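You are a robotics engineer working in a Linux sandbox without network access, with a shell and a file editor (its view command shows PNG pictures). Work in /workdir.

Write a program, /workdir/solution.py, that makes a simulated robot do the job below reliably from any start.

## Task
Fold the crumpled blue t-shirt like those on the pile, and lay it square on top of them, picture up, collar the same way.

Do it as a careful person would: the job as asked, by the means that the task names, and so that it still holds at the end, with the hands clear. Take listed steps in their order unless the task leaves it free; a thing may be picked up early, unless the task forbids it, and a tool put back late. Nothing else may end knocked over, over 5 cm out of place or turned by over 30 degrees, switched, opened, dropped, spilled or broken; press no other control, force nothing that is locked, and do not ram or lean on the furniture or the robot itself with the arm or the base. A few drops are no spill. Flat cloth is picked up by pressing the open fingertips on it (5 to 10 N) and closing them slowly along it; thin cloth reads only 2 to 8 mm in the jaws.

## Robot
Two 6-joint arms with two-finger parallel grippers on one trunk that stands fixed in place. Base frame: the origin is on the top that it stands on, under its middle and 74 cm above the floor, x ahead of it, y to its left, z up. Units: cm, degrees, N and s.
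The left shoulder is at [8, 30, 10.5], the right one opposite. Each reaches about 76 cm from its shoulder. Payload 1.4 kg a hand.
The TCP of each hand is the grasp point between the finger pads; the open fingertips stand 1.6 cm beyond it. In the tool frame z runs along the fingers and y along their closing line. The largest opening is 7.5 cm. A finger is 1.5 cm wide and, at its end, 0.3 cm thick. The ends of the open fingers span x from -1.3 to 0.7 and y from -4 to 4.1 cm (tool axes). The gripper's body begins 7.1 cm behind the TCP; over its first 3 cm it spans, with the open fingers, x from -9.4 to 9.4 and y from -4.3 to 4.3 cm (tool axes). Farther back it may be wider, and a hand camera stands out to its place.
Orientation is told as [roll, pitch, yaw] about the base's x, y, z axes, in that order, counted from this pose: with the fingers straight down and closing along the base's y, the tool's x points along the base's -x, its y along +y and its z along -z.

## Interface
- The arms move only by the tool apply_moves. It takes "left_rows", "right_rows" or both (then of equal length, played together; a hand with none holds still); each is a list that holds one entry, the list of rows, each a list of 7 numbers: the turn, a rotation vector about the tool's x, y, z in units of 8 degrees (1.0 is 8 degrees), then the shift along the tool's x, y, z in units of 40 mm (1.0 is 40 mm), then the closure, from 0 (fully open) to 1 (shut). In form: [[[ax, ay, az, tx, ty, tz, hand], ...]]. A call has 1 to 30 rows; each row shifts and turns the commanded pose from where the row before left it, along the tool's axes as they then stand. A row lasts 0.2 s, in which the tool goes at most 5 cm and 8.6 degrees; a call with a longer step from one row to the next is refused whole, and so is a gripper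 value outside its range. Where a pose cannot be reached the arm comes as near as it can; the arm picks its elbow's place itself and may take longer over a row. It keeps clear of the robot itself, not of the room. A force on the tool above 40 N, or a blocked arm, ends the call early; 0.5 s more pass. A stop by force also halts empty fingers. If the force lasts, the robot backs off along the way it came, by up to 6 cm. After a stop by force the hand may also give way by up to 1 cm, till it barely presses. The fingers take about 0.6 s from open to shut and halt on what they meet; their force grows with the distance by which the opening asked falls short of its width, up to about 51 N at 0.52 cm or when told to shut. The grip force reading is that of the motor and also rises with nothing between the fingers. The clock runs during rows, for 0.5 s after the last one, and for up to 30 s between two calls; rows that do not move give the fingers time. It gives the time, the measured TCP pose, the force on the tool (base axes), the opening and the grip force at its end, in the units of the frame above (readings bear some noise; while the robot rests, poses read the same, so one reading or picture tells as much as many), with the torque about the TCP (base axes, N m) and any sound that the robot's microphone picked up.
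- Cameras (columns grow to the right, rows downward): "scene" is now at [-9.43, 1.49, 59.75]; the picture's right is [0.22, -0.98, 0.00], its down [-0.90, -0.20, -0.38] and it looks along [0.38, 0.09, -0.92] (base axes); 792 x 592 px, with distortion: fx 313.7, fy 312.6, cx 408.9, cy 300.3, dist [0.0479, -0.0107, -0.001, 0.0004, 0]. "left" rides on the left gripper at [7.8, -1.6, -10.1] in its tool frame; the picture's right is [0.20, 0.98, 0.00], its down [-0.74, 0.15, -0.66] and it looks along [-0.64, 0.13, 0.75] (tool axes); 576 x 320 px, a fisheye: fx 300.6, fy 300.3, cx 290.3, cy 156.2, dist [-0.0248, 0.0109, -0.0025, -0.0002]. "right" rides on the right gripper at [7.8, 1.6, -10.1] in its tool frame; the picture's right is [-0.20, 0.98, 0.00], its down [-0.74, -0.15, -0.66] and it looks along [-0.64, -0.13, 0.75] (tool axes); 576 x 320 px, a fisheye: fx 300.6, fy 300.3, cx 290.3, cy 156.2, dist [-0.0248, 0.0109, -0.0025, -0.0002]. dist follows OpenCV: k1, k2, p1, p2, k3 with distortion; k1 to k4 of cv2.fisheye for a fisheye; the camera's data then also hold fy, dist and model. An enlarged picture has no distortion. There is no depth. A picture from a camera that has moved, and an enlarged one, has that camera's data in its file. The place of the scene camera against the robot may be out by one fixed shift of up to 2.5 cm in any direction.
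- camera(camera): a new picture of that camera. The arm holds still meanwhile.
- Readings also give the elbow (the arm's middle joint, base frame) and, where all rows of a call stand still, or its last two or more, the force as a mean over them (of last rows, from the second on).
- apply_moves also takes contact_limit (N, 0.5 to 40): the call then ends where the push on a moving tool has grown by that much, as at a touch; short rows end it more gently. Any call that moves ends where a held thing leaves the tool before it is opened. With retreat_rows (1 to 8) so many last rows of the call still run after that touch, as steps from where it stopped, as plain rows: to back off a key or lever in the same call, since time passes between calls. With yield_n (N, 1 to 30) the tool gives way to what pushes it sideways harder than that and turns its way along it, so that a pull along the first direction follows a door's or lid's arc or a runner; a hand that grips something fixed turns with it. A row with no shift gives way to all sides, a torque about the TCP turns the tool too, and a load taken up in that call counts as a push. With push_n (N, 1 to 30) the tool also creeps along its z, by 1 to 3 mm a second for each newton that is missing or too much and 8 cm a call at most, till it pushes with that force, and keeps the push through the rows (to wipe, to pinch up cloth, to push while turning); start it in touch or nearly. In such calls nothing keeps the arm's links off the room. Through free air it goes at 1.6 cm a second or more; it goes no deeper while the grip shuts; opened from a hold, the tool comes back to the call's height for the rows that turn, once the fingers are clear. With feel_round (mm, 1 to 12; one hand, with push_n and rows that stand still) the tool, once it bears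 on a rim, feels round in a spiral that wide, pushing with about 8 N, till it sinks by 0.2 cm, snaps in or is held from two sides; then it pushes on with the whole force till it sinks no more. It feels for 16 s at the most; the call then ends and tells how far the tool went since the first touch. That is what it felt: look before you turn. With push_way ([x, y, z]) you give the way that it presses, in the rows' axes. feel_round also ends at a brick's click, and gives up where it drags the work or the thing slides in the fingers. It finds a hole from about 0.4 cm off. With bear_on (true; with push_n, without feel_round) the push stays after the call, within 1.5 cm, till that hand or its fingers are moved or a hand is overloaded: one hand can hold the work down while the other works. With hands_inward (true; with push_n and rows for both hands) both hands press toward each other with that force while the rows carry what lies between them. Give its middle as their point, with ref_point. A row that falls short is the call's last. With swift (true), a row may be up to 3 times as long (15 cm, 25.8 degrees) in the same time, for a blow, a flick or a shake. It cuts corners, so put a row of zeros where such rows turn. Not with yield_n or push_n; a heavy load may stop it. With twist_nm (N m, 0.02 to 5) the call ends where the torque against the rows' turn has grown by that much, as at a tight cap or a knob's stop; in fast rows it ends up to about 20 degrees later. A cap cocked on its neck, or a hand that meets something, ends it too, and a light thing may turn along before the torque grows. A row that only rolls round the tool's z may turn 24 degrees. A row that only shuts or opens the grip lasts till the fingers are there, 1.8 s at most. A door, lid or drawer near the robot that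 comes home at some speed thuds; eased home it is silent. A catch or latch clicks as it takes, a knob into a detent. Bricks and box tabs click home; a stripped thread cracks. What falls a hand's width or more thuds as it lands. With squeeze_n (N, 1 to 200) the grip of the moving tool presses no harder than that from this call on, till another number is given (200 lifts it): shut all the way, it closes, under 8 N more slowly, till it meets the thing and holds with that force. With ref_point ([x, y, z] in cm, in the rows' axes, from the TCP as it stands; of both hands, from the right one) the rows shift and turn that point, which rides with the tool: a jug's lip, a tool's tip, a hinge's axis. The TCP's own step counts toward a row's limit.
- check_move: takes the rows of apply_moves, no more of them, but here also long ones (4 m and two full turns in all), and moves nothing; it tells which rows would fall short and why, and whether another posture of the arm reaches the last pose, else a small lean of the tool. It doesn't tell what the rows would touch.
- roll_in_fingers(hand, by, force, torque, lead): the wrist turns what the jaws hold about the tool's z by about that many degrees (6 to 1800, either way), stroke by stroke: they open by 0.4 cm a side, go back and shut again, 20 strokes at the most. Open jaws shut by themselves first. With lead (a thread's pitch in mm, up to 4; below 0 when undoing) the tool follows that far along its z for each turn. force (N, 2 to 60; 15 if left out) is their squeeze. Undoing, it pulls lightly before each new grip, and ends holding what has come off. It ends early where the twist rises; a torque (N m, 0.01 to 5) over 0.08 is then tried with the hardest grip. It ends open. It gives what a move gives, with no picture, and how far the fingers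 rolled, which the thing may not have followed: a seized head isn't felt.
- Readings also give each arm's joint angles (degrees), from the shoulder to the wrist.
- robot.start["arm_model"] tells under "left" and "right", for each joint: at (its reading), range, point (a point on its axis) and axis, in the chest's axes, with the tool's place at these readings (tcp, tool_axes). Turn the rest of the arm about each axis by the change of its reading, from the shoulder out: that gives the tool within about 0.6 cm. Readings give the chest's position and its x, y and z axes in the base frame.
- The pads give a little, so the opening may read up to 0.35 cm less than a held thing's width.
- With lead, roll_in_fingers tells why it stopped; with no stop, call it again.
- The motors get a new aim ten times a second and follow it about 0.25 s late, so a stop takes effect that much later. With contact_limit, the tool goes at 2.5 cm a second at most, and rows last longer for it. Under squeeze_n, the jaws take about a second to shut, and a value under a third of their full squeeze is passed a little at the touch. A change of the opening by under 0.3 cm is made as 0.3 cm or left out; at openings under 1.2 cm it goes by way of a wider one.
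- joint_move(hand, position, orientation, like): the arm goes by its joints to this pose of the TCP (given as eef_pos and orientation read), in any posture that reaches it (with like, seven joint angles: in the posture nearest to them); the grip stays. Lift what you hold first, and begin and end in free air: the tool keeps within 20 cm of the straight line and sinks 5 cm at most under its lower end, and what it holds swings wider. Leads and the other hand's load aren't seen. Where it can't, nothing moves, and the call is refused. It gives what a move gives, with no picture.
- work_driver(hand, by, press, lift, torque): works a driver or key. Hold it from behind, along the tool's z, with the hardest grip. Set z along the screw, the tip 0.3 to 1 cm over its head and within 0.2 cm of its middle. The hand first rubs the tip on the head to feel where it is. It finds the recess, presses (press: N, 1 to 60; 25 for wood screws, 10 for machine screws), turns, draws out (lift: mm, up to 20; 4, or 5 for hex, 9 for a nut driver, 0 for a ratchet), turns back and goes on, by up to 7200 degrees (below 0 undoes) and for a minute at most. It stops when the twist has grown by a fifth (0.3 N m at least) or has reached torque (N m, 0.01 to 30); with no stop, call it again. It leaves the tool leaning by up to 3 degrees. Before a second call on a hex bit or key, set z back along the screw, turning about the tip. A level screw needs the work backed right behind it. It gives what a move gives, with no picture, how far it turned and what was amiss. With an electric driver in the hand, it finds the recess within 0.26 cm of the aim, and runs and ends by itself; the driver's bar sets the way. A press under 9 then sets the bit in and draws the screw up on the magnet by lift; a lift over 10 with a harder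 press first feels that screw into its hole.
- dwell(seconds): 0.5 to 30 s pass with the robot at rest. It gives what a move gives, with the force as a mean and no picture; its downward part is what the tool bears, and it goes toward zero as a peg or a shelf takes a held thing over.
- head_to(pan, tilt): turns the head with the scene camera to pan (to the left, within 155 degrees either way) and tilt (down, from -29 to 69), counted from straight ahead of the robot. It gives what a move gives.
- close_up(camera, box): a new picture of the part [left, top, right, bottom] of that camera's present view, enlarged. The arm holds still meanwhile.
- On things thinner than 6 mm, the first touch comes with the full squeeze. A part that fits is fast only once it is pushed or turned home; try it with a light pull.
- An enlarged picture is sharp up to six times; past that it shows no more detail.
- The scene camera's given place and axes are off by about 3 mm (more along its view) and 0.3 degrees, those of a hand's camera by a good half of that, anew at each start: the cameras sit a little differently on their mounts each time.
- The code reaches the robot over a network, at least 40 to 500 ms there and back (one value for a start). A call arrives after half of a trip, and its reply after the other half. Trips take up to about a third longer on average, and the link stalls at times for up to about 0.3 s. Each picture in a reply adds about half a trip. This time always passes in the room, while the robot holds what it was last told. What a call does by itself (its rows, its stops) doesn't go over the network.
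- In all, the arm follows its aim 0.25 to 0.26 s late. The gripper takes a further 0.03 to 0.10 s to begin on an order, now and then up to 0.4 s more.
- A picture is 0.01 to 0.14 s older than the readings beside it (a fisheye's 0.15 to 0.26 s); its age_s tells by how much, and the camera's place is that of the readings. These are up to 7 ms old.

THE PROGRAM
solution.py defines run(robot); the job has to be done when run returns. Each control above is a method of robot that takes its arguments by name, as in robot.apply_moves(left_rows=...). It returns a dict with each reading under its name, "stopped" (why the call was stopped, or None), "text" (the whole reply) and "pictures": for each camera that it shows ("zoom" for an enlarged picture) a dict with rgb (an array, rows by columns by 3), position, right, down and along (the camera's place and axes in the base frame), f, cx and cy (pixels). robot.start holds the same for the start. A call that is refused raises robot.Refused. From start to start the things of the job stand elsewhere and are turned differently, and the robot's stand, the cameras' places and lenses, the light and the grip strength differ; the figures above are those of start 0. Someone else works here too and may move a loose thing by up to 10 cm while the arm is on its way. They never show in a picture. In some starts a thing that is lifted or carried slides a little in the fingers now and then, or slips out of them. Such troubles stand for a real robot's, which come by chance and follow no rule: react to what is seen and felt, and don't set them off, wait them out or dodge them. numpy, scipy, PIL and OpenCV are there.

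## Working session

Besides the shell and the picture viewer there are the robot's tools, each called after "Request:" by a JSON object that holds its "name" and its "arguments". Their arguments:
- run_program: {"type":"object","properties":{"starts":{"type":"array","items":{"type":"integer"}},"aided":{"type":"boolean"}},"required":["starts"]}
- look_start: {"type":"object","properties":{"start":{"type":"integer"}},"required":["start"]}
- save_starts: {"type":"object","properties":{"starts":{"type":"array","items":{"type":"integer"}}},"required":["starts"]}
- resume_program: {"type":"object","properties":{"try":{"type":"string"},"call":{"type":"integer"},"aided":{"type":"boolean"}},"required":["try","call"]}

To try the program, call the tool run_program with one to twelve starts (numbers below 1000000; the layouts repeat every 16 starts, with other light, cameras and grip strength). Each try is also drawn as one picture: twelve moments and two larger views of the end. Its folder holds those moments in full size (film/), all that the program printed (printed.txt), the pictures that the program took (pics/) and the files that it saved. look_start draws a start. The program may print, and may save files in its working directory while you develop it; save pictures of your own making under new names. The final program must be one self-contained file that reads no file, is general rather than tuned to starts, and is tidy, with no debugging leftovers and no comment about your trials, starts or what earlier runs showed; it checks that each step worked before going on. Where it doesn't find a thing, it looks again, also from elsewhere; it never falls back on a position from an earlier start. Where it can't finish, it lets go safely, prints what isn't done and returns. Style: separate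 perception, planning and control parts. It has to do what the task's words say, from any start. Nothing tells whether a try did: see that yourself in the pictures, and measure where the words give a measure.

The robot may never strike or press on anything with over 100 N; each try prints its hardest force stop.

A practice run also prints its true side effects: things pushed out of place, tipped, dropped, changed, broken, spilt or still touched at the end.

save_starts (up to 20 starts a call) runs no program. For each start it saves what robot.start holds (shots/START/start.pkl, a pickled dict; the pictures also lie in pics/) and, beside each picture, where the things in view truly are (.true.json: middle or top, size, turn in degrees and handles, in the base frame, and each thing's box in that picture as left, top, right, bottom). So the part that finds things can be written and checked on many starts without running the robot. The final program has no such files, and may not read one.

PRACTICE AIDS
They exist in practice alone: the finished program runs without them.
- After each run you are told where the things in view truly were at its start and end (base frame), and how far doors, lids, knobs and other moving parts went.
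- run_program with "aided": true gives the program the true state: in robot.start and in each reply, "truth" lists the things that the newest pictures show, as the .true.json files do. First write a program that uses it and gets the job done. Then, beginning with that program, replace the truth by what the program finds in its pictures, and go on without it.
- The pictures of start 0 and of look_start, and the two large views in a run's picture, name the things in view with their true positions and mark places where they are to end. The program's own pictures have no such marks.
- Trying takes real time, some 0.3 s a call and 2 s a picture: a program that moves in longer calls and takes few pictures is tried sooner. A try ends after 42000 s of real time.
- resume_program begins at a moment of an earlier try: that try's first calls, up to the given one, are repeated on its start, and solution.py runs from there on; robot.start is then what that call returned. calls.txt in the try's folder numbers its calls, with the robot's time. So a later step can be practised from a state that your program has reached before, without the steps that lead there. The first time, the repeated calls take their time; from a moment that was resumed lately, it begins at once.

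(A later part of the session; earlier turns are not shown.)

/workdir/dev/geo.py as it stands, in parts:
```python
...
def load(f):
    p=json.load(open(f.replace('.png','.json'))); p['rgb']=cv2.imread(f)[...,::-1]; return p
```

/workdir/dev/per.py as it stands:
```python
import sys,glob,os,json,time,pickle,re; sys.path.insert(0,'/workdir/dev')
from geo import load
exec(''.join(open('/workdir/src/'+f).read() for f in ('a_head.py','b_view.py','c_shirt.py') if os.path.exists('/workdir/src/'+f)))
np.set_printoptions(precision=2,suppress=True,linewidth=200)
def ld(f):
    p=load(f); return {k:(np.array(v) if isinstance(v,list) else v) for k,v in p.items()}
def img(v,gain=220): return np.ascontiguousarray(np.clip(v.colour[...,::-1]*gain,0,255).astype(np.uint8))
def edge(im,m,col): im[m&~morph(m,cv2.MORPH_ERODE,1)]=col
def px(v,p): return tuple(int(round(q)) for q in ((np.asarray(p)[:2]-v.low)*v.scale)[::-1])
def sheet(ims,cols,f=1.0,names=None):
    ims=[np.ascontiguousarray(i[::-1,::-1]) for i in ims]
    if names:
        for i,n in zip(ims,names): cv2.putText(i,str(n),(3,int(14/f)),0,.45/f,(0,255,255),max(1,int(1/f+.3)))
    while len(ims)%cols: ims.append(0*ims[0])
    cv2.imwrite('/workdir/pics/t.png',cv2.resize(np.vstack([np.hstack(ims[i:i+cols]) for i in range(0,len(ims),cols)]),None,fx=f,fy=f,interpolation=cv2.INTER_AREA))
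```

```bash
cd /workdir && cat src/e_control.py
```

```text
# ======================================================================
# Control: arms and camera
# ======================================================================

OPENING = 7.5


def goal(xy=(None, None), z=None, attitude=(None, None, None), width=None):
    return xy[0], xy[1], z, *attitude, None if width is None else 1 - width / OPENING


class Setback(Exception):
    """A step did not work as planned."""


class Hands:
    """Moves the arms along planned paths and keeps track of their commanded poses."""

    SCOOP, RAKE = 7.0, 2.2
    SCOOP_PRESS = {"left": 0.9, "right": 0.45}
    UNCLAMP_PATHS = {"left": ((0.7, 0, 1.5), (1.6, 0, 3), (3.2, 0.1, 3), (4.5, 0.6, 3), (6.5, 1.0, 3)),
                     "right": ((0, 0.2, 1.5), (0, 0.5, 3), (0.5, 0.7, 3.5), (3.5, 0.8, 3.5), (5.5, 1.5, 3.5))}

    def __init__(self, robot, planner):
        self.robot, self.planner, self.reading, self.pose = robot, planner, robot.start, {}
        self.astray = True
        for side in SIDES:
            self.adopt_reading(side, 1 - self.width(side) / OPENING)

    def position(self, side):
        return self.reading[side + "_eef_pos"] + self.rotation(side).apply([0, 0, -TIP])

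    def lag(self, side):
        return self.pose[side][:3] - self.position(side)

    def rotation(self, side):
        return Rotation.from_euler("xyz", self.reading[side + "_orientation"], degrees=True)

    def width(self, side):
        return self.reading[side + "_gripper_width"]

    def holds(self, side):
        return 0.08 < self.width(side) < 2.5 and self.pose[side][6] > 0.95

    def confirm(self, sides=SIDES):
        for side in sides:
            if not self.holds(side):
                raise Setback(f"the {side} hand holds nothing")

    def adopt_reading(self, side, grip):
        yaw, tilt, lean = self.rotation(side).as_euler("ZXY", degrees=True)
        azimuth = self.planner.azimuth(side, self.position(side))
        self.pose[side] = np.r_[self.position(side), azimuth + wrap(yaw - azimuth), -lean, tilt, np.clip(grip, 0, 1)]

    def rows(self, side, path):
        """The rows that lead from the commanded pose through these poses."""
        poses = np.vstack([self.pose[side], path])
        axes = tool_axes(poses[:, 3:6])
        back = axes[:-1].swapaxes(1, 2)
        turns = Rotation.from_matrix(back @ axes[1:]).as_rotvec(degrees=True) / 8
        shifts = np.einsum("kij,kj->ki", back, np.diff(poses[:, :3] - TIP * axes[:, :, 2], axis=0)) / 4
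        return [np.column_stack([turns, shifts, np.clip(poses[1:, 6], 0, 1)]).tolist()]

    def play(self, paths):
        """Runs one pose per row, and goes on after a row that fell only a little short."""
        done, count = 0, len(next(iter(paths.values())))
        while done < count:
            part = {side: path[done:done + 30] for side, path in paths.items()}
            try:
                self.reading = self.robot.apply_moves(**{side + "_rows": self.rows(side, path) for side, path in part.items()})
            except self.robot.Refused as refusal:
                raise Setback(f"a move was refused: {refusal}")
            short = np.array(re.findall(r"row (\d+): [^;]*; short by ([\d.]+) cm and ([\d.]+) deg", self.reading["text"]), float).reshape(-1, 3)
            done += int(short[:, 0].min(initial=min(30, count - done)))
            self.pose.update({side: np.array(path[done - 1]) for side, path in paths.items()})
            trace(self)  # DEV
            self.astray = self.astray or len(short) > 0 or bool(self.reading["stopped"])
            if self.reading["stopped"] or (short[:, 1:] > [1.5, 9.0]).any():
                for side in paths:
                    lost = f"({side} hand): the held thing left" in self.reading["text"]
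                    self.adopt_reading(side, min(self.pose[side][6], 0.9 if lost else 1.0))
                raise Setback(self.reading["stopped"] or "a pose was out of reach")

    def reachable(self, paths):
        count = len(next(iter(paths.values())))
        picks = np.linspace(0, count - 1, min(count, 30)).round().astype(int)
        reply = self.robot.check_move(**{side + "_rows": self.rows(side, path[picks]) for side, path in paths.items()})
        if "fall short" in reply["text"]: log("   CHECK", reply["text"])  # DEV
        return "fall short" not in reply["text"]

    def move(self, ways, speed=22.0, rest=0, slack=SLACK, clearances=CLEARANCES):
        """Plans a move through the way points, with more clearance where the robot would refuse it, and runs it."""
        for clearance in clearances:
            paths = self.planner.plan(self.pose, ways, speed, clearance, slack)
            audit(self, paths)  # DEV
            if self.reachable(paths):
                break
        self.play({side: np.vstack([path] + [path[-1:]] * rest) for side, path in paths.items()})

    @staticmethod
    @contextlib.contextmanager
    def slips_allowed():
        """Goes on after a call that ended because cloth slid out of the closing fingers."""
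        try:
            yield
        except Setback as setback:
            if "left the tool" not in str(setback):
                raise

    def pinch(self, grasps, width, thinnest):
        """Presses the open fingertips on the cloth at side -> (xy, attitude) and closes them along it. Returns the places held.

        A hand that catches less than its thinnest hold tries again: harder, wider and a little nearer to the other hand."""
        places, middle, sides = {}, np.mean([xy for xy, _ in grasps.values()], 0), list(grasps)
        for effort in range(3):
            for side in sides:
                xy = grasps[side][0]
                places[side] = xy + 0.7 * effort * (middle - xy) / max(norm(middle - xy), 20.0)
            goals = {side: goal(places[side], self.pressing_level(side, places[side]) - 0.4 * effort, grasps[side][1], min(width + 0.8 * effort, 7.2))
                     for side in sides}
            with self.slips_allowed():
                if effort:
                    self.unpinch(sides, width)
                self.press_and_close(goals, 3.4 if effort else 9.5)
                sides = [side for side in sides if not self.holds(side) or (effort < 2 and self.width(side) < thinnest.get(side, 0))]
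            if not sides:
                return places
        raise Setback("the fingers caught no cloth")

    def unpinch(self, sides, width):
        """Opens the fingers along the cloth, which smooths it again."""
        self.play({side: np.array([[*self.pose[side][:2], self.pose[side][2] + 0.2 + 0.05 * k, *self.pose[side][3:6], 1 - k / 4 * width / OPENING]
                                   for k in range(1, 5)]) for side in sides})

    def pressing_level(self, side, xy):
        return self.planner.room.floor(xy) + self.planner.sag(side, xy)

    def press_and_close(self, goals, height):
        for clearance in CLEARANCES:
            pressed = self.planner.settle(self.pose, goals, clearance)
            self.move({side: [pose + [0, 0, rise, 0, 0, 0, 0] for rise in (height, 3.4)] for side, pose in pressed.items()})
            turning = int(max(norm(pose[3:6] - self.pose[side][3:6]) for side, pose in pressed.items()) / 6)
            paths = {side: np.tile(pose, (10, 1)) for side, pose in pressed.items()}
            for side, path in paths.items():
                path[:, :2] += 0.6 * np.clip(self.lag(side)[:2], -0.8, 0.8)
                path[:, 2] += 1.6, 0.7, 0.2, 0.1, 0, -0.1, 0, -0.1, 0, 0.1
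                path[3:9, 6], path[9, 6] = np.linspace(path[0, 6], 1, 6), 1
                paths[side] = np.vstack([np.linspace(self.pose[side], path[0], turning + 2)[1:-1], path])
            if self.reachable(paths):
                break
        self.play(paths)

    @staticmethod
    def on_lower_tip(tip, attitude, width):
        """The pose at which the lower fingertip of a slanted hand is at this place."""
        closing = tool_axes(np.asarray(attitude, float))[:, 1]
        return np.r_[tip + closing * np.sign(closing[2]) * width / 2, attitude, 1 - width / OPENING]

    def clamp(self, bites):
        """Scoops up an edge with the lower finger of each slanted hand, as given by side -> (xy, attitude, run-up).

        The fingers first feel the table, so that they can slide on it with only a light push."""
        levels = {side: self.pressing_level(side, bite[0]) for side, bite in bites.items()}

        def pose(side, attitude, behind, rise):
            xy, wished, _ = bites[side]
            return self.on_lower_tip(raised(xy - behind * unit(wished[0] - 90), levels[side] + rise), attitude, min(self.SCOOP, self.RAKE * behind))

        def slide(steps):
            self.play({side: np.array([pose(side, self.pose[side][3:6], *step) for step in steps[side]]) for side in SIDES})

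        self.move({side: [pose(side, attitude, run_up, rise) for rise in (9.5, 3.0)] for side, (_, attitude, run_up) in bites.items()},
                  clearances=CLEARANCES[1:])
        slide({side: [(bite[2], rise) for rise in (2.2, 1.2, 0.4, 0.0)] for side, bite in bites.items()})
        for side in SIDES:
            levels[side] += np.clip(-self.lag(side)[2] - self.SCOOP_PRESS[side], -0.3, 1.5)
        with self.slips_allowed():
            slide({side: [(behind, 0.0) for behind in (*np.linspace(bite[2], 3.2, 7), 2.6, 2.0, 1.4, 0.9, 0.6)] + [(0.35, 0.05), (0.15, 0.1)]
                   for side, bite in bites.items()})
        slide(dict.fromkeys(SIDES, [(0.0, 0.2), (0.0, 0.25)]))

    def unclamp(self):
        """Opens the slanted hands as far as their holds swell, and draws the lower fingers out from under the cloth."""
        ways = {}
        for side, pose in self.pose.items():
            wider = np.clip(5 * self.width(side) / self.UNCLAMP_PATHS[side][-1][2], 1, 1.8)
            ways[side] = [tuple(self.on_lower_tip(pose[:3] + raised(behind * unit(pose[3] + 90), rise), pose[3:6], wider * width))
                          for behind, rise, width in self.UNCLAMP_PATHS[side]]
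        self.move(ways, speed=5)

    def stroke(self, ways):
        """Sets the fingertips down, draws them along with a light push, and lifts them from where they have got to.

        An arm that stays too high is asked lower."""
        self.move({side: way[:1] for side, way in ways.items()}, speed=16)
        self.move({side: way[1:2] for side, way in ways.items()}, speed=10)
        deeper = {side: [0, 0, np.clip(-self.lag(side)[2] - 1.0, 0, 1.3), 0, 0, 0, 0] for side in ways}
        self.move({side: [tuple(np.subtract(point, deeper[side])) for point in way[1:]] for side, way in ways.items()}, speed=4)
        self.move({side: [goal(self.position(side), z) for z in (self.position(side)[2], way[0][2] + 1)] for side, way in ways.items()}, speed=12)

    def span(self):
        return norm(self.position("left") - self.position("right"))

    def stretch(self, most):
        """Moves the hands apart in steps till the cloth between them is taut, or they are so far apart."""
        while True:
            span = self.pose["left"][:3] - self.pose["right"][:3]
            step, before = min(3.0, most - norm(span)), self.span()
            if step < 1.5:
                return
            shift = np.r_[span / norm(span) * step / 4, np.zeros(4)]
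            self.play({"left": self.pose["left"] + [shift, 2 * shift], "right": self.pose["right"] - [shift, 2 * shift]})
            after = self.span()
            if norm(span) + step - after > 3.0 and after - before < 0.6 * step:
                self.play({"left": self.pose["left"] - [shift], "right": self.pose["right"] + [shift]})
                return

    def lower(self, sides):
        """Brings what the hands hold down to the table, well inside of its edge."""
        room, ways = self.planner.room, {}
        for side in sides:
            xy = self.pose[side][:2] - max(0, 12 - room.table.margin(self.pose[side][:2])) * room.table.edge[:2]
            ways[side] = [goal(xy, min(self.pose[side][2], room.floor(xy) + 6))]
        with contextlib.suppress(Setback):
            self.move(ways, speed=14)

    def release(self, sides=SIDES, width=3.5, away=(0.0, 0.0)):
        """Opens the hands while they rise a little and draw away by this shift."""
        ways = {side: [(*self.pose[side][:3] + share * np.r_[away, 0.4], *self.pose[side][3:6], min(self.pose[side][6], 1 - opening / OPENING))
                       for share, opening in ((0.1, width / 2), (0.6, width), (1.0, width))] for side in sides}
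        if any(away):
            self.move(ways, speed=4)
        else:
            self.play({side: np.array(way) for side, way in ways.items()})

    def park(self, sides=SIDES):
        """Takes the open hands up and out of the camera's view; aslant where they can't rise straight."""
        def ways(share):
            parked = {side: self.planner.parked(side) for side in sides}
            return {side: [goal(self.pose[side][:2] + share * (place[0] - self.pose[side][:2]),
                                max(self.pose[side][2], self.planner.room.floor(self.pose[side][:2]) + 9.5), width=4.0), goal(*place)]
                    for side, place in parked.items()}

        try:
            self.move(ways(0.0))
        except Setback:
            self.move(ways(0.5), speed=12)
        if self.astray:
            self.realign(sides)

    def realign(self, sides):
        """Sets the robot's commanded poses anew, after a move that was cut off."""
        with contextlib.suppress(self.robot.Refused):
            for side in sides:
                axes = tool_axes(self.pose[side][3:6])
                self.reading = self.robot.joint_move(hand=side, position=(self.pose[side][:3] - TIP * axes[:, 2]).tolist(),
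                                                     orientation=Rotation.from_matrix(axes * [-1, 1, -1]).as_euler("xyz", degrees=True).tolist())
                trace(self)  # DEV
            self.astray = len(sides) < len(SIDES)


class Eye:
    """Takes enlarged pictures with the head's camera and corrects the camera's place."""

    def __init__(self, robot):
        self.robot, self.shift, self.wide = robot, np.zeros(3), None

    def aim(self, pan, tilt):
        self.robot.head_to(pan=pan, tilt=tilt)
        self.wide = self.robot.camera(camera="scene")["pictures"]["scene"]

    def shoot(self, low, high):
        """A picture of the part of the table between these corners."""
        corners = raised(np.array(list(itertools.product(*zip(low, high)))), 0.0)
        pixels = project({key: np.asarray(value) for key, value in self.wide.items()}, corners - self.shift)
        limit = np.array(self.wide["rgb"].shape[1::-1]) - 1
        box = np.r_[np.clip(pixels.min(0) - 8, 0, limit - 40), np.clip(pixels.max(0) + 8, 40, limit)]
        picture = self.robot.close_up(camera="scene", box=[int(v) for v in box])["pictures"]["zoom"]
        picture = {key: np.asarray(value) for key, value in picture.items()}
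        return dict(picture, position=picture["position"] + self.shift)

    def calibrate(self):
        shift = camera_shift(self.shoot((-2, -30), (14, 30)))
        if shift is not None:
            self.shift = self.shift + shift
        return shift is not None
```

```bash
cd /workdir && cat src/g_job.py; cat dev/devtools.py; ls -la --time-style=full-iso src runs | tail -30
```

```text
# ======================================================================
# Control: the job
# ======================================================================

class Job:
    """Looks at the shirt, does the step that its state calls for, and looks again.

    The stage tells how the last step has left it: "heap", "spread", "one side" folded, "strip", "packet", "stacked" and "over";
    or "opened" on one side, to be spread anew."""

    AREA = (0, -42), (88, 52)
    VIEWS = (0, 58), (8, 64), (-8, 54)
    STRIP_WIDTH = 17.4
    FULL_TRAIL = 39.0
    THICK = 0.62
    BOTH_LAYERS = 0.255
    ALL_LAYERS = 0.55
    WAIST_CREEP = {"left": (0.0, 0.0), "right": (0.3, 0.2)}
    LAST_RESTART, LAST_STEP = 1100.0, 1700.0

    def __init__(self, robot):
        self.eye, self.room = Eye(robot), Room()
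        motion = MotionPlanner(robot.start, self.room)
        self.hands, self.steps, self.stacking = Hands(robot, motion), CreasePlanner(motion), StackPlanner(motion)
        self.stage, self.ends, self.undone = "heap", None, ["the shirt is not folded and on the pile"]
        self.regrasps = self.swaps = self.reopenings = self.misses = 0
        self.hangings, self.thin = dict.fromkeys(SIDES, 0), []

    def survey(self):
        """Finds the camera's true place, the table and the pile. Returns whether it did."""
        with contextlib.suppress(Setback):
            self.hands.park()
        for pose in self.VIEWS:
            self.eye.aim(*pose)
            if self.eye.calibrate():
                picture = self.eye.shoot(*self.AREA)
                self.room.table = self.room.table or Table(picture)
                self.room.pile = find_pile(TopView(picture, self.room.table, *self.AREA, 5, 0.0))
                if self.room.pile:
                    log("   pile", self.room.pile.centre, self.room.pile.up, self.room.pile.height, self.room.pile.misfit)  # DEV
                    return True
        return False

    def slide_pile(self, centre, up):
        """Slides the pile, push by push, to this place and heading. Returns whether it is then seen there."""
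        if not self.survey():
            return False
        planner = PushPlanner(self.hands.planner, centre, up)
        for _ in range(12):
            push = planner.push()
            if push is None:
                break
            side, approach, forward, leave = push
            with contextlib.suppress(Setback):
                self.hands.move({side: approach}, speed=18)
                self.room.pile = None
                self.hands.move({side: forward}, speed=7)
                self.hands.move({side: leave}, speed=12)
            if not self.survey():
                return False
        return planner.error(planner.state()) < 1

    def shirt_in(self, view):
        return next(iter(view.patches(view.cloth & ~self.room.pile.hides(view.xy, 0.8), 50)), None)

    def look(self):
        """Finds the pile again, and the shirt on the table; if need be, from other poses of the head."""
        for attempt, pose in enumerate(self.VIEWS):
            if attempt:
                self.eye.aim(*pose)
            view = TopView(self.eye.shoot(*self.AREA), self.room.table, *self.AREA, 5, 0.0)
            self.room.pile = find_pile(view, self.room.pile) or self.room.pile
            cloth = self.shirt_in(view)
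            if cloth is not None:
                low, high = view.xy[cloth].min(0) - 3, view.xy[cloth].max(0) + 3
                view = TopView(self.eye.shoot(low, high), self.room.table, low, high, 10, 0.4)
                cloth = self.shirt_in(view)
            if cloth is not None:
                sight = Sight(view, cloth, self.room)
                keep(self, sight)  # DEV
                self.confirm_holds(sight)
                return sight
        raise Setback("the shirt is not in view")

    def confirm_holds(self, sight):
        """Opens a hand that feels full although the shirt is seen to lie elsewhere."""
        empty = [side for side in self.held() if norm(sight.outline.points - self.places()[side]).min() > 8]
        if empty:
            self.let_go(empty)
            raise Setback("a hand has lost the shirt")

    def places(self):
        return {side: self.hands.pose[side][:2] for side in SIDES}

    def held(self):
        return [side for side in SIDES if self.hands.holds(side)]

    def let_go(self, sides=SIDES, away=(0.0, 0.0)):
        self.hands.release(sides, away=away)
        self.hands.park(sides)

    def take(self, grasps, width, thinnest=None, thickest=2.5):
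        """Pinches the cloth and returns the places held. Where that fails, the hands let go and avoid these places next time."""
        try:
            places = self.hands.pinch(grasps, width, thinnest or {})
            if max(self.hands.width(side) for side in grasps) > thickest:
                raise Setback("the fingers caught too many layers")
        except Setback:
            self.steps.failed += [xy for xy, _ in grasps.values()]
            self.hands.release(list(grasps))
            raise
        self.steps.failed.clear()
        self.hangings.update(dict.fromkeys(grasps, 0))
        return places

    def trail(self, side):
        """Lets the shirt hang from one hand, draws it out across the table, and looks at it."""
        self.stage, self.regrasps = "heap", 0
        hang, lay = self.steps.trail(side, self.hands.pose[side])
        self.hands.move(hang, rest=3)
        self.hands.confirm([side])
        self.hands.move(lay, speed=18)
        self.hands.confirm([side])
        return self.look()

    def draw_out(self, side):
        """Draws the shirt out by the held end and takes the opposite end. A poor hold is then given up for the new one."""
        sight, held = self.trail(side), self.places()[side]
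        grasps = self.steps.tail(OTHER[side], sight, held)
        mark(self, "tail", grasps)  # DEV
        log("   trail", norm(sight.outline.points - held).max())  # DEV
        self.take(grasps, 3.2)
        poor = norm(sight.outline.points - held).max() < self.FULL_TRAIL or self.hands.width(side) > self.THICK
        self.swaps = (self.swaps + 1) % 3 if poor else 0
        if self.swaps:
            self.let_go([side])

    def show_tail(self, lower):
        """Lets the shirt hang between the hands, lays it so that its lower edge shows, and looks at it."""
        self.hands.move(self.steps.hang(self.places()), speed=20)
        self.hands.stretch(44.0)
        self.hands.confirm()
        self.hands.move(self.steps.show_tail(norm(self.places()["left"] - self.places()["right"]), lower), speed=16)
        self.hands.confirm()
        return self.look()

    def hang_out(self):
        """Shows the lower edge. If that is the hem, both hands let go for it; else one hand does, for a better hold."""
        self.stage, sight = "heap", self.show_tail(0)
        hem = sight.hem(whole=False)
        if hem is not None and hem[:, 0].min() < 21.5:
            mark(self, "again", {})  # DEV
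            sight = self.show_tail(min(25.5 - hem[:, 0].min(), 6))
            hem = sight.hem(whole=False)
        ends, self.regrasps = self.places(), self.regrasps + 1
        self.hangings = {side: count + 1 for side, count in self.hangings.items()}
        fruitless = [side for side in SIDES if self.hangings[side] >= 3][:1]
        mark(self, "held" if hem is None else "heldhem", {})  # DEV
        log("   depth", self.steps.depth(sight, ends).max(), hem)  # DEV
        if hem is not None:
            self.let_go()
        elif self.steps.depth(sight, ends).max() > 11 and self.regrasps < 5:
            self.let_go(fruitless or [OTHER[self.steps.keeper(sight, ends)]])
        else:
            return self.let_go(fruitless or [max(SIDES, key=self.hands.width)])
        self.ends = ends

    def spread(self, grasps):
        hang, lay = self.steps.spread(self.take(grasps, 3.2))
        self.hands.move(hang, speed=18, rest=3)
        self.hands.confirm()
        self.hands.move(lay, speed=15)
        self.stage, self.reopenings = "spread", 0
        self.let_go()

    def tuck(self, places, stage, higher=0.0):
        """Folds under the side that is held at these places: the orange one for a strip, else the red one."""
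        hang, lay, away = self.steps.tuck(places, self.STRIP_WIDTH, stage != "strip", higher)
        self.hands.move(hang, speed=14, rest=2)
        self.hands.confirm()
        self.hands.move(lay, speed=10)
        self.stage = stage
        self.let_go(away=away)

    def halve(self, strip):
        grasps = self.steps.waist_grasps(strip)
        mark(self, "strip", grasps)  # DEV
        self.take({side: (xy - self.WAIST_CREEP[side], attitude) for side, (xy, attitude) in grasps.items()}, 7.0, dict.fromkeys(SIDES, self.BOTH_LAYERS))
        lift, roll = self.steps.halve(strip)
        self.hands.move(lift, speed=12, slack=(14, 11, 24), clearances=CLEARANCES[1:])
        self.hands.confirm()
        self.hands.move(roll, speed=10, slack=(14, 11, 24), clearances=CLEARANCES[1:])
        self.stage, self.misses, self.thin = "packet", 0, []
        self.hands.release(width=3.0)
        self.hands.move({side: [goal(xy - back * unit(strip.up), self.hands.pose[side][2] + rise) for back, rise in ((0.6, 1.8), (4, 3.5))]
                         for side, xy in self.places().items()}, speed=10)
        self.hands.park()

    def clamp(self, packet, bite):
        """Takes the packet by its sides. Where the hands miss some of its layers, they let go again."""
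        clamps = self.stacking.clamps(packet, bite, self.thin)
        mark(self, "packet", clamps)  # DEV
        self.misses += 1
        try:
            self.hands.clamp(clamps)
            self.thin = [side for side in SIDES if self.hands.width(side) < self.ALL_LAYERS]
            if self.thin:
                raise Setback("the fingers missed some layers of the packet")
        except Setback:
            self.hands.unclamp()
            raise

    def stack(self, packet):
        """Lays the packet on the pile and smooths it."""
        bite = self.stacking.bite(packet, self.misses)
        self.clamp(packet, bite)
        lift, carry, lay = self.stacking.stack(packet, bite)
        self.hands.move(lift, speed=12, rest=2)
        self.hands.confirm()
        self.hands.move(carry, speed=16, rest=3)
        self.hands.confirm()
        self.hands.move(lay, speed=11, rest=2)
        self.stage = "stacked"
        self.hands.unclamp()
        self.hands.move({side: [goal(z=self.room.pile.height + 9)] for side in SIDES}, speed=12)
        for ways in self.stacking.strokes():
            self.hands.stroke(ways)
        self.hands.move({side: [goal(z=self.room.pile.height + 13)] for side in SIDES})
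        self.hands.park()

    def peel(self, centre, up):
        """Draws a packet, whose print lies so, out by its top layers, and lays it by its red side so that the other one falls open."""
        grasps = self.steps.shoulder(centre, up)
        mark(self, "peel", grasps)  # DEV
        self.take(grasps, 3.5)
        grasps = self.steps.tail("right", self.trail("left"), self.places()["left"], 0.7)
        mark(self, "near", grasps)  # DEV
        self.take(grasps, 3.2)
        self.tuck(self.places(), "opened", 4.0)

    def review(self):
        """Checks the shirt on the pile. One that does not lie well within the limits is taken off again, while there is time to fold it anew."""
        pile = self.room.pile
        low, high = pile.centre - 22, pile.centre + 22
        self.eye.shoot(*self.AREA)  # DEV
        stacked = Stacked(TopView(self.eye.shoot(low, high), self.room.table, low, high, 10, pile.height + FOLDED_HEIGHT), pile)
        keep(self, None); mark(self, "review", {}); log("   fault", stacked.fault(0.7), vars(stacked), vars(stacked.print)); inspect(self)  # DEV
        time_used = self.hands.reading["t"] / self.LAST_RESTART
        if time_used > 1 or not stacked.fault(0.7 + 0.3 * time_used ** 2):
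            self.stage, fault = "over", stacked.fault(1.0)
            self.undone = [f"the shirt is on the pile, but {fault}"] if fault else []
        elif len(self.steps.failed) > 3:
            self.stage = "heap"
        elif stacked.print.whole:
            self.peel(stacked.print.centre, stacked.print.up)
        else:
            self.peel(pile.print_centre, pile.up)

    def fold(self, sight):
        """Does the next step of the folding, if the shirt lies well for one. Returns whether it did."""
        figure = Figure(sight)
        strip = figure.strip(self.STRIP_WIDTH)
        if strip:
            self.halve(strip)
            return True
        packet = figure.near is None and self.misses < 3 and figure.packet()
        if packet:
            self.stack(packet)
            return True
        line = figure.fold_line()
        grasps = line and self.steps.fold_grasps(line, figure.near is None)
        if grasps:
            mark(self, "tuck", grasps)  # DEV
            self.tuck(self.take(grasps, 4.6, {"right": self.BOTH_LAYERS}), "one side" if figure.near is None else "strip")
        return bool(grasps)

    def unfold(self, sight):
        """Opens a packet or a strip that has come out badly. A strip keeps its first fold, once. Returns whether it did."""
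        if self.stage == "packet":
            self.peel(sight.print.centre, sight.print.up)
            return True
        grasps = self.stage == "strip" and self.steps.fold_grasps(Figure(sight).red_edge(), True)
        if grasps:
            mark(self, "reopen", grasps)  # DEV
            places = self.take(grasps, 4.0)
            self.reopenings += 1
            self.tuck(places, "one side" if self.reopenings == 1 else "opened", 4.0)
        return bool(grasps)

    def advance(self):
        """Does the one step that the hands' holds and the shirt's look call for."""
        held, ends, self.ends = self.held(), self.ends, None
        if len(held) == 2:
            return self.hang_out()
        if held and not ends:
            return self.draw_out(held[0])
        if self.stage == "stacked":
            return self.review()
        sight = self.look()
        if not held and sight.print.whole and self.stage != "opened" and (self.fold(sight) or self.unfold(sight)):
            return
        hem = sight.hem()
        grasps = hem is not None and not self.steps.failed and self.steps.hem_grasps(hem)
        if grasps:
            mark(self, "hem", grasps)  # DEV
            return self.let_go(held) if held else self.spread(grasps)
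        if ends:
            grasps = self.steps.apex(sight, ends, held)
            mark(self, "apex", grasps)  # DEV
            return self.take(grasps, 3.2)
        laid_out = self.stage in ("spread", "one side", "opened")
        grasps = self.steps.sleeve(sight, self.stage == "spread") if laid_out else self.steps.loose_end(sight)
        mark(self, "sleeve" if laid_out else "loose", grasps)  # DEV
        self.take(grasps, 3.5, thickest=2.5 if laid_out or self.steps.failed else self.THICK)

    def recover(self, again):
        """After a setback the empty hands go out of the way; after two in a row, both hands put down what they hold."""
        held = self.held() if again else []
        if held:
            self.hands.lower(held)
        sides = [side for side in SIDES if again or self.stage == "stacked" or not self.hands.holds(side)]
        if sides:
            self.let_go(sides)

    def work(self):
        setbacks = 0
        while self.stage != "over" and self.hands.reading["t"] < self.LAST_STEP and setbacks < 8:
            if enough(self): mark(self, "end", {}); return  # DEV
            try:
                if setbacks:
                    self.recover(setbacks > 1)
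                self.advance()
                setbacks = 0
            except Setback as setback:
                log("SETBACK", setback)  # DEV
                setbacks += 1
        if self.stage != "over":
            with contextlib.suppress(Setback):
                self.recover(True)

    def do(self):
        """Does the whole job. A pile that stands badly is slid to a handy place for the while."""
        if not self.survey():
            return self.undone.append("the pile of folded shirts was not found")
        home = self.room.pile
        if self.stacking.pile_is_handy():
            return self.work()
        self.slide_pile(*PushPlanner.HANDY_PLACE)
        if self.room.pile and self.stacking.pile_is_handy():
            self.work()
        if not self.slide_pile(home.centre, home.up):
            self.undone.append("the pile was not seen back in its place")


def run(robot):
    job = Job(robot)
    restore(job)  # DEV
    try:
        job.do()
    except (Setback, robot.Refused) as setback:
        job.undone.append(str(setback))
    print(f"Not done: {'; '.join(job.undone)}." if job.undone else "Done: the shirt lies folded on the pile.")
import time, json, pickle
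np.set_printoptions(precision=1, suppress=True, linewidth=220)
T0 = time.time()
def log(*a):
    with open("log.txt", "a") as f: print(*a, file=f)
def truth(h):
    t = h.reading.get('truth')
    if t:
        t = t['things'] if isinstance(t, dict) else t
        x = [x for x in t if x['name'] == 'blue t-shirt']
        if x: h.sh = x[0]
    return getattr(h, 'sh', None)
def trace(h):
    import traceback
    a = h.reading
    names = [f.name for f in traceback.extract_stack()[:-2] if f.filename.endswith('solution.py')][-2:]
    L = f"[{'>'.join(names)}] t={a['t']} w={time.time()-T0:.0f} " + (f"STOP {a['stopped']} " if a['stopped'] else "")
    for k in SIDES:
        L += f"| {k[0]} {h.position(k)} e{h.position(k) - h.pose[k][:3]} a{h.pose[k][3:6].round().astype(int)} F{a[k + '_force'][2]} w{a[k + '_gripper_width']} "
    x = truth(h)
    t_ = h.reading.get('truth')
    if t_ and P.get("piles"): L += " PILE " + str([(q['centre'], q['yaw']) for q in (t_['things'] if isinstance(t_, dict) else t_) if q['name'].startswith('folded')])
    if x: L += f"\n      H{x['own_corners'][:2]} S{x['own_corners'][2:]} N{x['neck']} open {x['lies_open']} top {x['top_z']} C{x['corners']}".replace(", ", ",")
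    log(L)
    extra = [l for l in a["text"].split("\n") if not l.startswith(("t:", "left_", "right_", "chest", "head pan", "left joints allow", "right joints allow"))]
    if any(extra): log("   TEXT", extra, a.get("left_joint angles"), a.get("right_joint angles"))
    with open("states.txt", "a") as f: print(repr(str(a["t"])), ":", {k: h.pose[k].round(4).tolist() for k in SIDES}, ",", file=f)
def audit(h, paths):
    n = len(next(iter(paths.values())))
    tr = h.planner.trouble({k: paths.get(k, np.tile(h.pose[k], (n, 1))) for k in SIDES})
    if tr.max() > 0.6: log(f"   audit trouble {tr.max():.1f} at row {tr.argmax()} of {n}")
def restore(job):
    h = job.hands; st = globals().get("STATES", {})
    ts = [t for t in st if float(t) <= h.reading.get("t", 0) + 1e-6]
    if ts:
        t = max(ts, key=float)
        for k in SIDES:
            h.pose[k] = np.array(st[t][k])
            if globals().get("OLD_TCP"): h.pose[k][:3] += TIP * tool_axes(h.pose[k][3:6])[:, 2]
        log("state restored", t)
    if "OLD_PILE" in globals():
        old = Pile.__new__(Pile); old.__dict__.update({k: np.array(v) if isinstance(v, list) else v for k, v in OLD_PILE.items()})
        real = find_pile
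        globals()["find_pile"] = lambda view, known=None: real(view, known or old) or old
        init = Table.__init__
        def patched(self, picture): init(self, picture); self.edge = np.array(OLD_EDGE)
        Table.__init__ = patched
    shoot = job.eye.shoot
    def spy(low, high):
        job.last = getattr(job, 'last', [])[-1:] + [(shoot(low, high), low, high)]; return job.last[-1][0]
    job.eye.shoot = spy
COUNT = [0]
class Done(Exception): pass
run0 = run
def run(robot):
    try: run0(robot)
    except Done: pass
def keep(job, sight):
    job.sight = sight; COUNT[0] += 1
    pickle.dump(dict(pics=job.last, white=job.room.table.white, edge=job.room.table.edge, pile=vars(job.room.pile), truth=truth(job.hands), t=job.hands.reading['t'], ends=getattr(job, 'ends', None)), open(f"look{COUNT[0]:02d}.pkl", "wb"))
def mark(job, label, grasps, sight=None):
    log("==", COUNT[0], label, {k: (np.asarray(g[0]), np.asarray(g[1])) for k, g in grasps.items()}, "t", job.hands.reading['t'])
    with open("marks.txt", "a") as f: print(json.dumps([COUNT[0], label, {k: [*map(float, g[0]), *map(float, g[1])] for k, g in grasps.items()}]), file=f)
    if label in P.get("stop", ()): raise Done()
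def enough(job): return job.hands.reading['t'] - job.hands.robot.start.get('t', 0) > LIMIT

def snap(job):
    if P.get("snap", 1):
        xy = (job.hands.pose["left"][:2] + job.hands.pose["right"][:2]) / 2
        job.hands.robot.camera(camera="scene")
P = dict(snap=0, inspect=0)

def inspect(job):
    h, pile = job.hands, job.room.pile
    u, v = pile.axes.T
    t = truth(h)
    if t: log("RESULT corners", ((np.array(t["corners"])[:, :2] - pile.centre) @ pile.axes).tolist(), "top", t["top_z"], t)
    job.eye.shoot(pile.centre - 15, pile.centre + 15)
    if not P.get("inspect", 1): return
    try:
        h.move({"right": [goal(pile.centre - 19 * u - 4 * v, 9, (pile.up - 90, 35, 0), 7.5)]}); h.robot.camera(camera="right")
        h.move({"right": [goal(pile.centre - 22 * v - 6 * u, 12, (pile.up - 30, 25, 0))]}); h.robot.camera(camera="right")
        h.park(["right"])
        h.move({"left": [goal(pile.centre + 19 * v - 2 * u, 10, (pile.up - 175, 25, 0), 7.5)]}); h.robot.camera(camera="left")
        h.park(["left"])
    except Setback as e: log("inspect", e)
drwxr-xr-x   4 agent agent  4096 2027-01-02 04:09:35.924014513 +0000 053_start86
drwxr-xr-x   4 agent agent  4096 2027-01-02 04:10:20.764016151 +0000 053_start87
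drwxr-xr-x   4 agent agent  4096 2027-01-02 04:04:11.380002651 +0000 053_start88
drwxr-xr-x   4 agent agent  4096 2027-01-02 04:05:28.228005459 +0000 053_start89
drwxr-xr-x   4 agent agent  4096 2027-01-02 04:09:00.460013216 +0000 053_start90
drwxr-xr-x   4 agent agent  4096 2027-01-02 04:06:47.652008362 +0000 053_start91
drwxr-xr-x   4 agent agent  4096 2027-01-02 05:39:39.096211994 +0000 054_start100
drwxr-xr-x   4 agent agent  4096 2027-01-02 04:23:42.308045447 +0000 054_start104
drwxr-xr-x   4 agent agent  4096 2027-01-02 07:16:03.628272643 +0000 054_start105
drwxr-xr-x   4 agent agent  4096 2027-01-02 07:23:51.108289729 +0000 054_start112
drwxr-xr-x   4 agent agent  4096 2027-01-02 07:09:45.924258839 +0000 054_start45
drwxr-xr-x   4 agent agent  4096 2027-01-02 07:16:29.584273592 +0000 054_start92
drwxr-xr-x   4 agent agent  4096 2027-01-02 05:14:36.728157084 +0000 054_start94
drwxr-xr-x   4 agent agent  4096 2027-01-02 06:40:33.432194786 +0000 054_start95
drwxr-xr-x   4 agent agent  4096 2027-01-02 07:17:08.860275028 +0000 054_start96
drwxr-xr-x   4 agent agent  4096 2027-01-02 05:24:53.656179632 +0000 054_start97
drwxr-xr-x   4 agent agent  4096 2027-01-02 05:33:15.612197978 +0000 054_start98
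drwxr-xr-x   4 agent agent  4096 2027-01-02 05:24:47.804179418 +0000 054_start99

src:
total 108
drwxr-xr-x  2 agent agent  4096 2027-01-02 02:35:13.752018960 +0000 .
drwxr-xr-x 23 agent agent  4096 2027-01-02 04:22:01.324041756 +0000 ..
-rw-r--r--  1 agent agent   840 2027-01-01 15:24:35.855995214 +0000 a_head.py
-rw-r--r--  1 agent agent 10349 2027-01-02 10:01:31.240250593 +0000 b_view.py
-rw-r--r--  1 agent agent 11457 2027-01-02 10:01:31.241833893 +0000 c_shirt.py
-rw-r--r--  1 agent agent 10867 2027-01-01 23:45:31.835041209 +0000 d_motion.py
-rw-r--r--  1 agent agent 22275 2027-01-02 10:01:31.244146213 +0000 d_steps.py
-rw-r--r--  1 agent agent 15196 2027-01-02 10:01:31.244674392 +0000 e_control.py
-rw-r--r--  1 agent agent 16883 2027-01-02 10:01:31.249675452 +0000 g_job.py
```

```bash
cd /workdir && cat /tmp/t8.py /tmp/t4.py | head -80; cat dev/m3.py dev/pl.py; cat /tmp/hd.py
```

```text
import sys
sys.argv=['x']
src=open('/workdir/dev/see.py').read().split("if __name__")[0]
exec(src)
import glob
out=[]
for run in sorted(glob.glob('/workdir/runs/04[0-7]*')+glob.glob('/workdir/runs/05[34]*')+glob.glob('/workdir/runs/039*')):
    m=marks(run)
    for k,ls in m.items():
        label=ls[0][0]
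        if label in('apex','held','heldhem','hem','again','loose'):
            f=f'{run}/look{k:02d}.pkl'
            if not os.path.exists(f): continue
            d=pickle.load(open(f,'rb'))
            if not d.get('truth'): continue
            try: s,room=sight_of(d)
            except Exception as e: continue
            c=np.array(d['truth']['own_corners'])[:2,:2]
            o=s.outline; found=[]
            for first,last in itertools.permutations(o.corners(),2):
                st=(first+np.arange((last-first)%len(o.points)+1))%len(o.points)
                ends=o.points[[first,last]]; chord,inward=norm(ends[1]-ends[0]),heading(ends[1]-ends[0])+90
                bow=np.abs((o.points[st]-ends[0])@unit(inward)).max()
                if not (22<chord<34.5 and len(st)*o.STEP<1.12*chord and bow<3.5 and abs(wrap(inward-180))<32): continue
                fl=heading(np.array([o.ahead(-3.5)[first],o.ahead(3.5)[last]])-ends)
                err=min(norm(ends-c).max(),norm(ends-c[::-1]).max())
                found.append((run.split('/')[-1],k,label,chord,len(st)*o.STEP/chord,bow,wrap(inward-180),np.abs(wrap(fl-inward)).max(),s.free[st].mean(),np.minimum(o.stitch[st]/0.035,1).mean(),(o.stitch[st]>0.025).mean(),err))
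            if found: out.append(max(found,key=lambda r:r[3]*(r[4]<1.055 and r[5]<2.6)+0.01*r[3]))
pickle.dump(out,open('/tmp/hems.pkl','wb'))
import sys
sys.argv=['x']
src=open('/workdir/dev/see.py').read().split("if __name__")[0]
exec(src)
d=pickle.load(open('/workdir/runs/054_start104/look01.pkl','rb'))
print(d['edge'], d['white'], d['pile'])
s,room=sight_of(d)
print(s.free.mean(), room.table.margin(s.outline.points).min(), s.centre, room.wall_distance(s.centre))
d=pickle.load(open('/workdir/runs/054_start105/look01.pkl','rb'))
print(d['edge'], d['white'])
import sys,os,runpy,pickle,numpy as np,glob,time
sys.path.insert(0,'/workdir/dev'); import mock
os.makedirs('/tmp/mock',exist_ok=True); os.chdir('/tmp/mock'); os.system('rm -f *')
g=runpy.run_path('/workdir/solution.py'); n=int(sys.argv[1])
class M(mock.Mock):
    def close_up(s,camera,box):
        return dict(s.r,pictures={'zoom':s.pics.pop(0)})
    def apply_moves(s,**k):
        r=super().apply_moves(**k)
        for q in ('left','right'):
            if getattr(s,'thick',0): r[q+'_gripper_width']=max(r[q+'_gripper_width'],.7)
        return r
r=M(n,[]); r.pics=[]
def L(run,k): return [dict(p[0]) for p in pickle.load(open(f'/workdir/runs/{run}/look{k:02d}.pkl','rb'))['pics']]
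looks=[a.split(':') for a in sys.argv[2:]]
r.pics=[L(looks[0][0],1)[0]]+[p for run,ks in looks for k in ks.split(',') for p in L(run,int(k))]
job=g['Job'](r); job.eye.calibrate=lambda:True; g['restore'](job); job.survey()
st=job.stack
def stack(p): r.thick=1; return st(p)
job.stack=stack
try:
    while job.stage!='over' and r.pics: t=time.time(); job.advance(); print('cpu',round(time.time()-t,1))
finally: os.system("grep -v '   H' log.txt | sed 's/ e\\[[^]]*\\]//g; s/ F[-0-9.]*//g; s/array//g' | cut -c1-170")
import sys,pickle,time
exec(''.join(open('/workdir/src/'+f).read() for f in ('a_head.py','b_view.py','c_shirt.py','d_motion.py','d_steps.py','e_control.py')))
np.set_printoptions(precision=1,suppress=True,linewidth=200)
def setup(n,run=None):
    import glob
    d=pickle.load(open(run or sorted(glob.glob(f'/workdir/runs/*_start{n}/look01.pkl'))[0],'rb'))
    room=Room(); t=Table.__new__(Table); t.white,t.edge=d['white'],d['edge']; room.table=t
    p=Pile.__new__(Pile); p.__dict__.update(d['pile']); room.pile=p
    m=MotionPlanner(pickle.load(open(f'/workdir/shots/{n}/start.pkl','rb')),room); return m,CreasePlanner(m)
def show(m,poses,ways,every=4):
    p=m.plan(poses,ways,18,1.4); n=len(next(iter(p.values()))); full={k:p.get(k,np.tile(poses[k],(n,1))) for k in SIDES}; tr=m.trouble(full)
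    for i in list(range(0,n-1,every))+[n-1]: print('  ',i,full['left'][i][:6],full['right'][i][:6],f'{tr[i]:.1f}')
    print('max trouble',tr.max().round(1)); return {k:full[k][-1] for k in SIDES}
import sys; sys.path.insert(0,'/workdir/dev')
import re
def rd(f): return open('/workdir/src/'+f).read()
def wr(f,s): open('/workdir/src/'+f,'w').write(s)
def sub(f,a,b):
    s=rd(f); assert s.count(a)==1,(f,a,s.count(a)); wr(f,s.replace(a,b))
def between(f,a,b,new):
    s=rd(f); i=s.index(a); j=s.index(b,i) if b else len(s); wr(f,s[:i]+new+s[j:])
```

```bash
cd /workdir && cat > /tmp/t10.py <<'E'
import sys
sys.argv=['x']
src=open('/workdir/dev/see.py').read().split("if __name__")[0]
exec(src)
H=pickle.load(open('/tmp/hems.pkl','rb'))
good=bad=0; miss=[]; fa=[]
for r in H:
    run,k,label,chord,ratio,bow,askew,fl,free,st,_,err=r
    ok=24<chord<33.5 and ratio<1.06 and bow<3.2 and abs(askew)<25 and st>0.1+0.1*bow+0.025*abs(askew)
    whole=ok and chord>26.5 and fl<32 and free>0.85
    held=label in('held','heldhem','again')
    acc= ok if held else whole
    if label in('hem','heldhem','again') and err<4:
        good+=1
        if not acc: miss.append(r)
    if acc and err>6: fa.append(r)
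print(good,len(miss),len(fa))
for r in miss+fa: print(r[:3],np.round(r[3:],2))
E
python3 /tmp/t10.py | head -30; python3 /tmp/t4.py
```

```text
174 4 5
('039_start16', 5, 'heldhem') [28.77  1.03  1.91 -5.67 15.86  1.    0.36  0.27  1.6 ]
('039_start16', 6, 'hem') [28.77  1.03  1.87 -5.34 14.35  1.    0.35  0.27  1.55]
('053_start83', 3, 'heldhem') [ 28.4    1.02   1.7  -22.67  18.01   1.     0.83   0.8    1.15]
('053_start91', 3, 'heldhem') [30.23  1.05  2.58 -1.93 19.73  1.    0.41  0.2   1.04]
('040_start37', 14, 'again') [31.99  1.05  1.74 13.21 10.33  1.    0.69  0.51 31.94]
('040_start39', 14, 'heldhem') [32.16  1.05  2.13  1.11 22.18  1.    0.62  0.53 31.87]
('053_start84', 14, 'again') [26.38  1.03  1.24  3.92 42.54  1.    0.59  0.37 26.44]
('054_start45', 17, 'again') [25.29  1.03  0.58 -1.23 23.58  1.    0.72  0.61 25.38]
('054_start96', 11, 'again') [31.29  1.05  1.43  8.98 22.25  1.    0.81  0.74 31.36]
[  0.71  -0.71 -35.05] [195.   176.45 162.87] {'up': np.float64(135.60424799508758), 'axes': array([[ 0.7 , -0.71],
       [ 0.71,  0.7 ]]), 'misfit': np.float64(0.3885143727891605), 'height': np.float64(4.2), 'print_centre': array([57.2 , 28.23]), 'centre': array([53.8 , 32.18]), 'shadow': array([[ -0.45,  -0.89,  42.84],
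       [ -1.  ,   0.  ,  42.8 ],
       [ -0.36,   0.93, -23.8 ],
       [ -0.71,   0.71,   4.67],
       [  0.  ,   1.  , -46.8 ],
       [  0.66,   0.76, -72.84],
       [ -0.71,  -0.7 ,  53.66],
       [ -0.71,  -0.71,  53.46],
       [  0.71,  -0.71, -27.58],
       [ -0.  ,  -1.  ,  20.  ],
       [ -0.83,   0.55,  15.98],
       [ -0.94,   0.35,  28.14],
       [  1.  ,  -0.  , -70.4 ],
       [  0.71,   0.71, -74.25],
       [  0.82,  -0.57, -39.33],
       [  0.34,  -0.94,  -0.75],
       [  0.83,   0.55, -77.21],
       [  0.89,   0.45, -77.9 ],
       [  0.75,   0.66, -75.24],
       [  0.74,   0.67, -75.04],
       [  0.76,  -0.65, -32.58],
       [  0.77,  -0.64, -33.49],
       [  0.6 ,  -0.8 , -19.04],
       [  0.55,  -0.83, -15.64]])}Traceback (most recent call last):
  File "/tmp/t4.py", line 7, in <module>
    s,room=sight_of(d)
           ~~~~~~~~^^^
  File "<string>", line 12, in sight_of
IndexError: list index out of range
```

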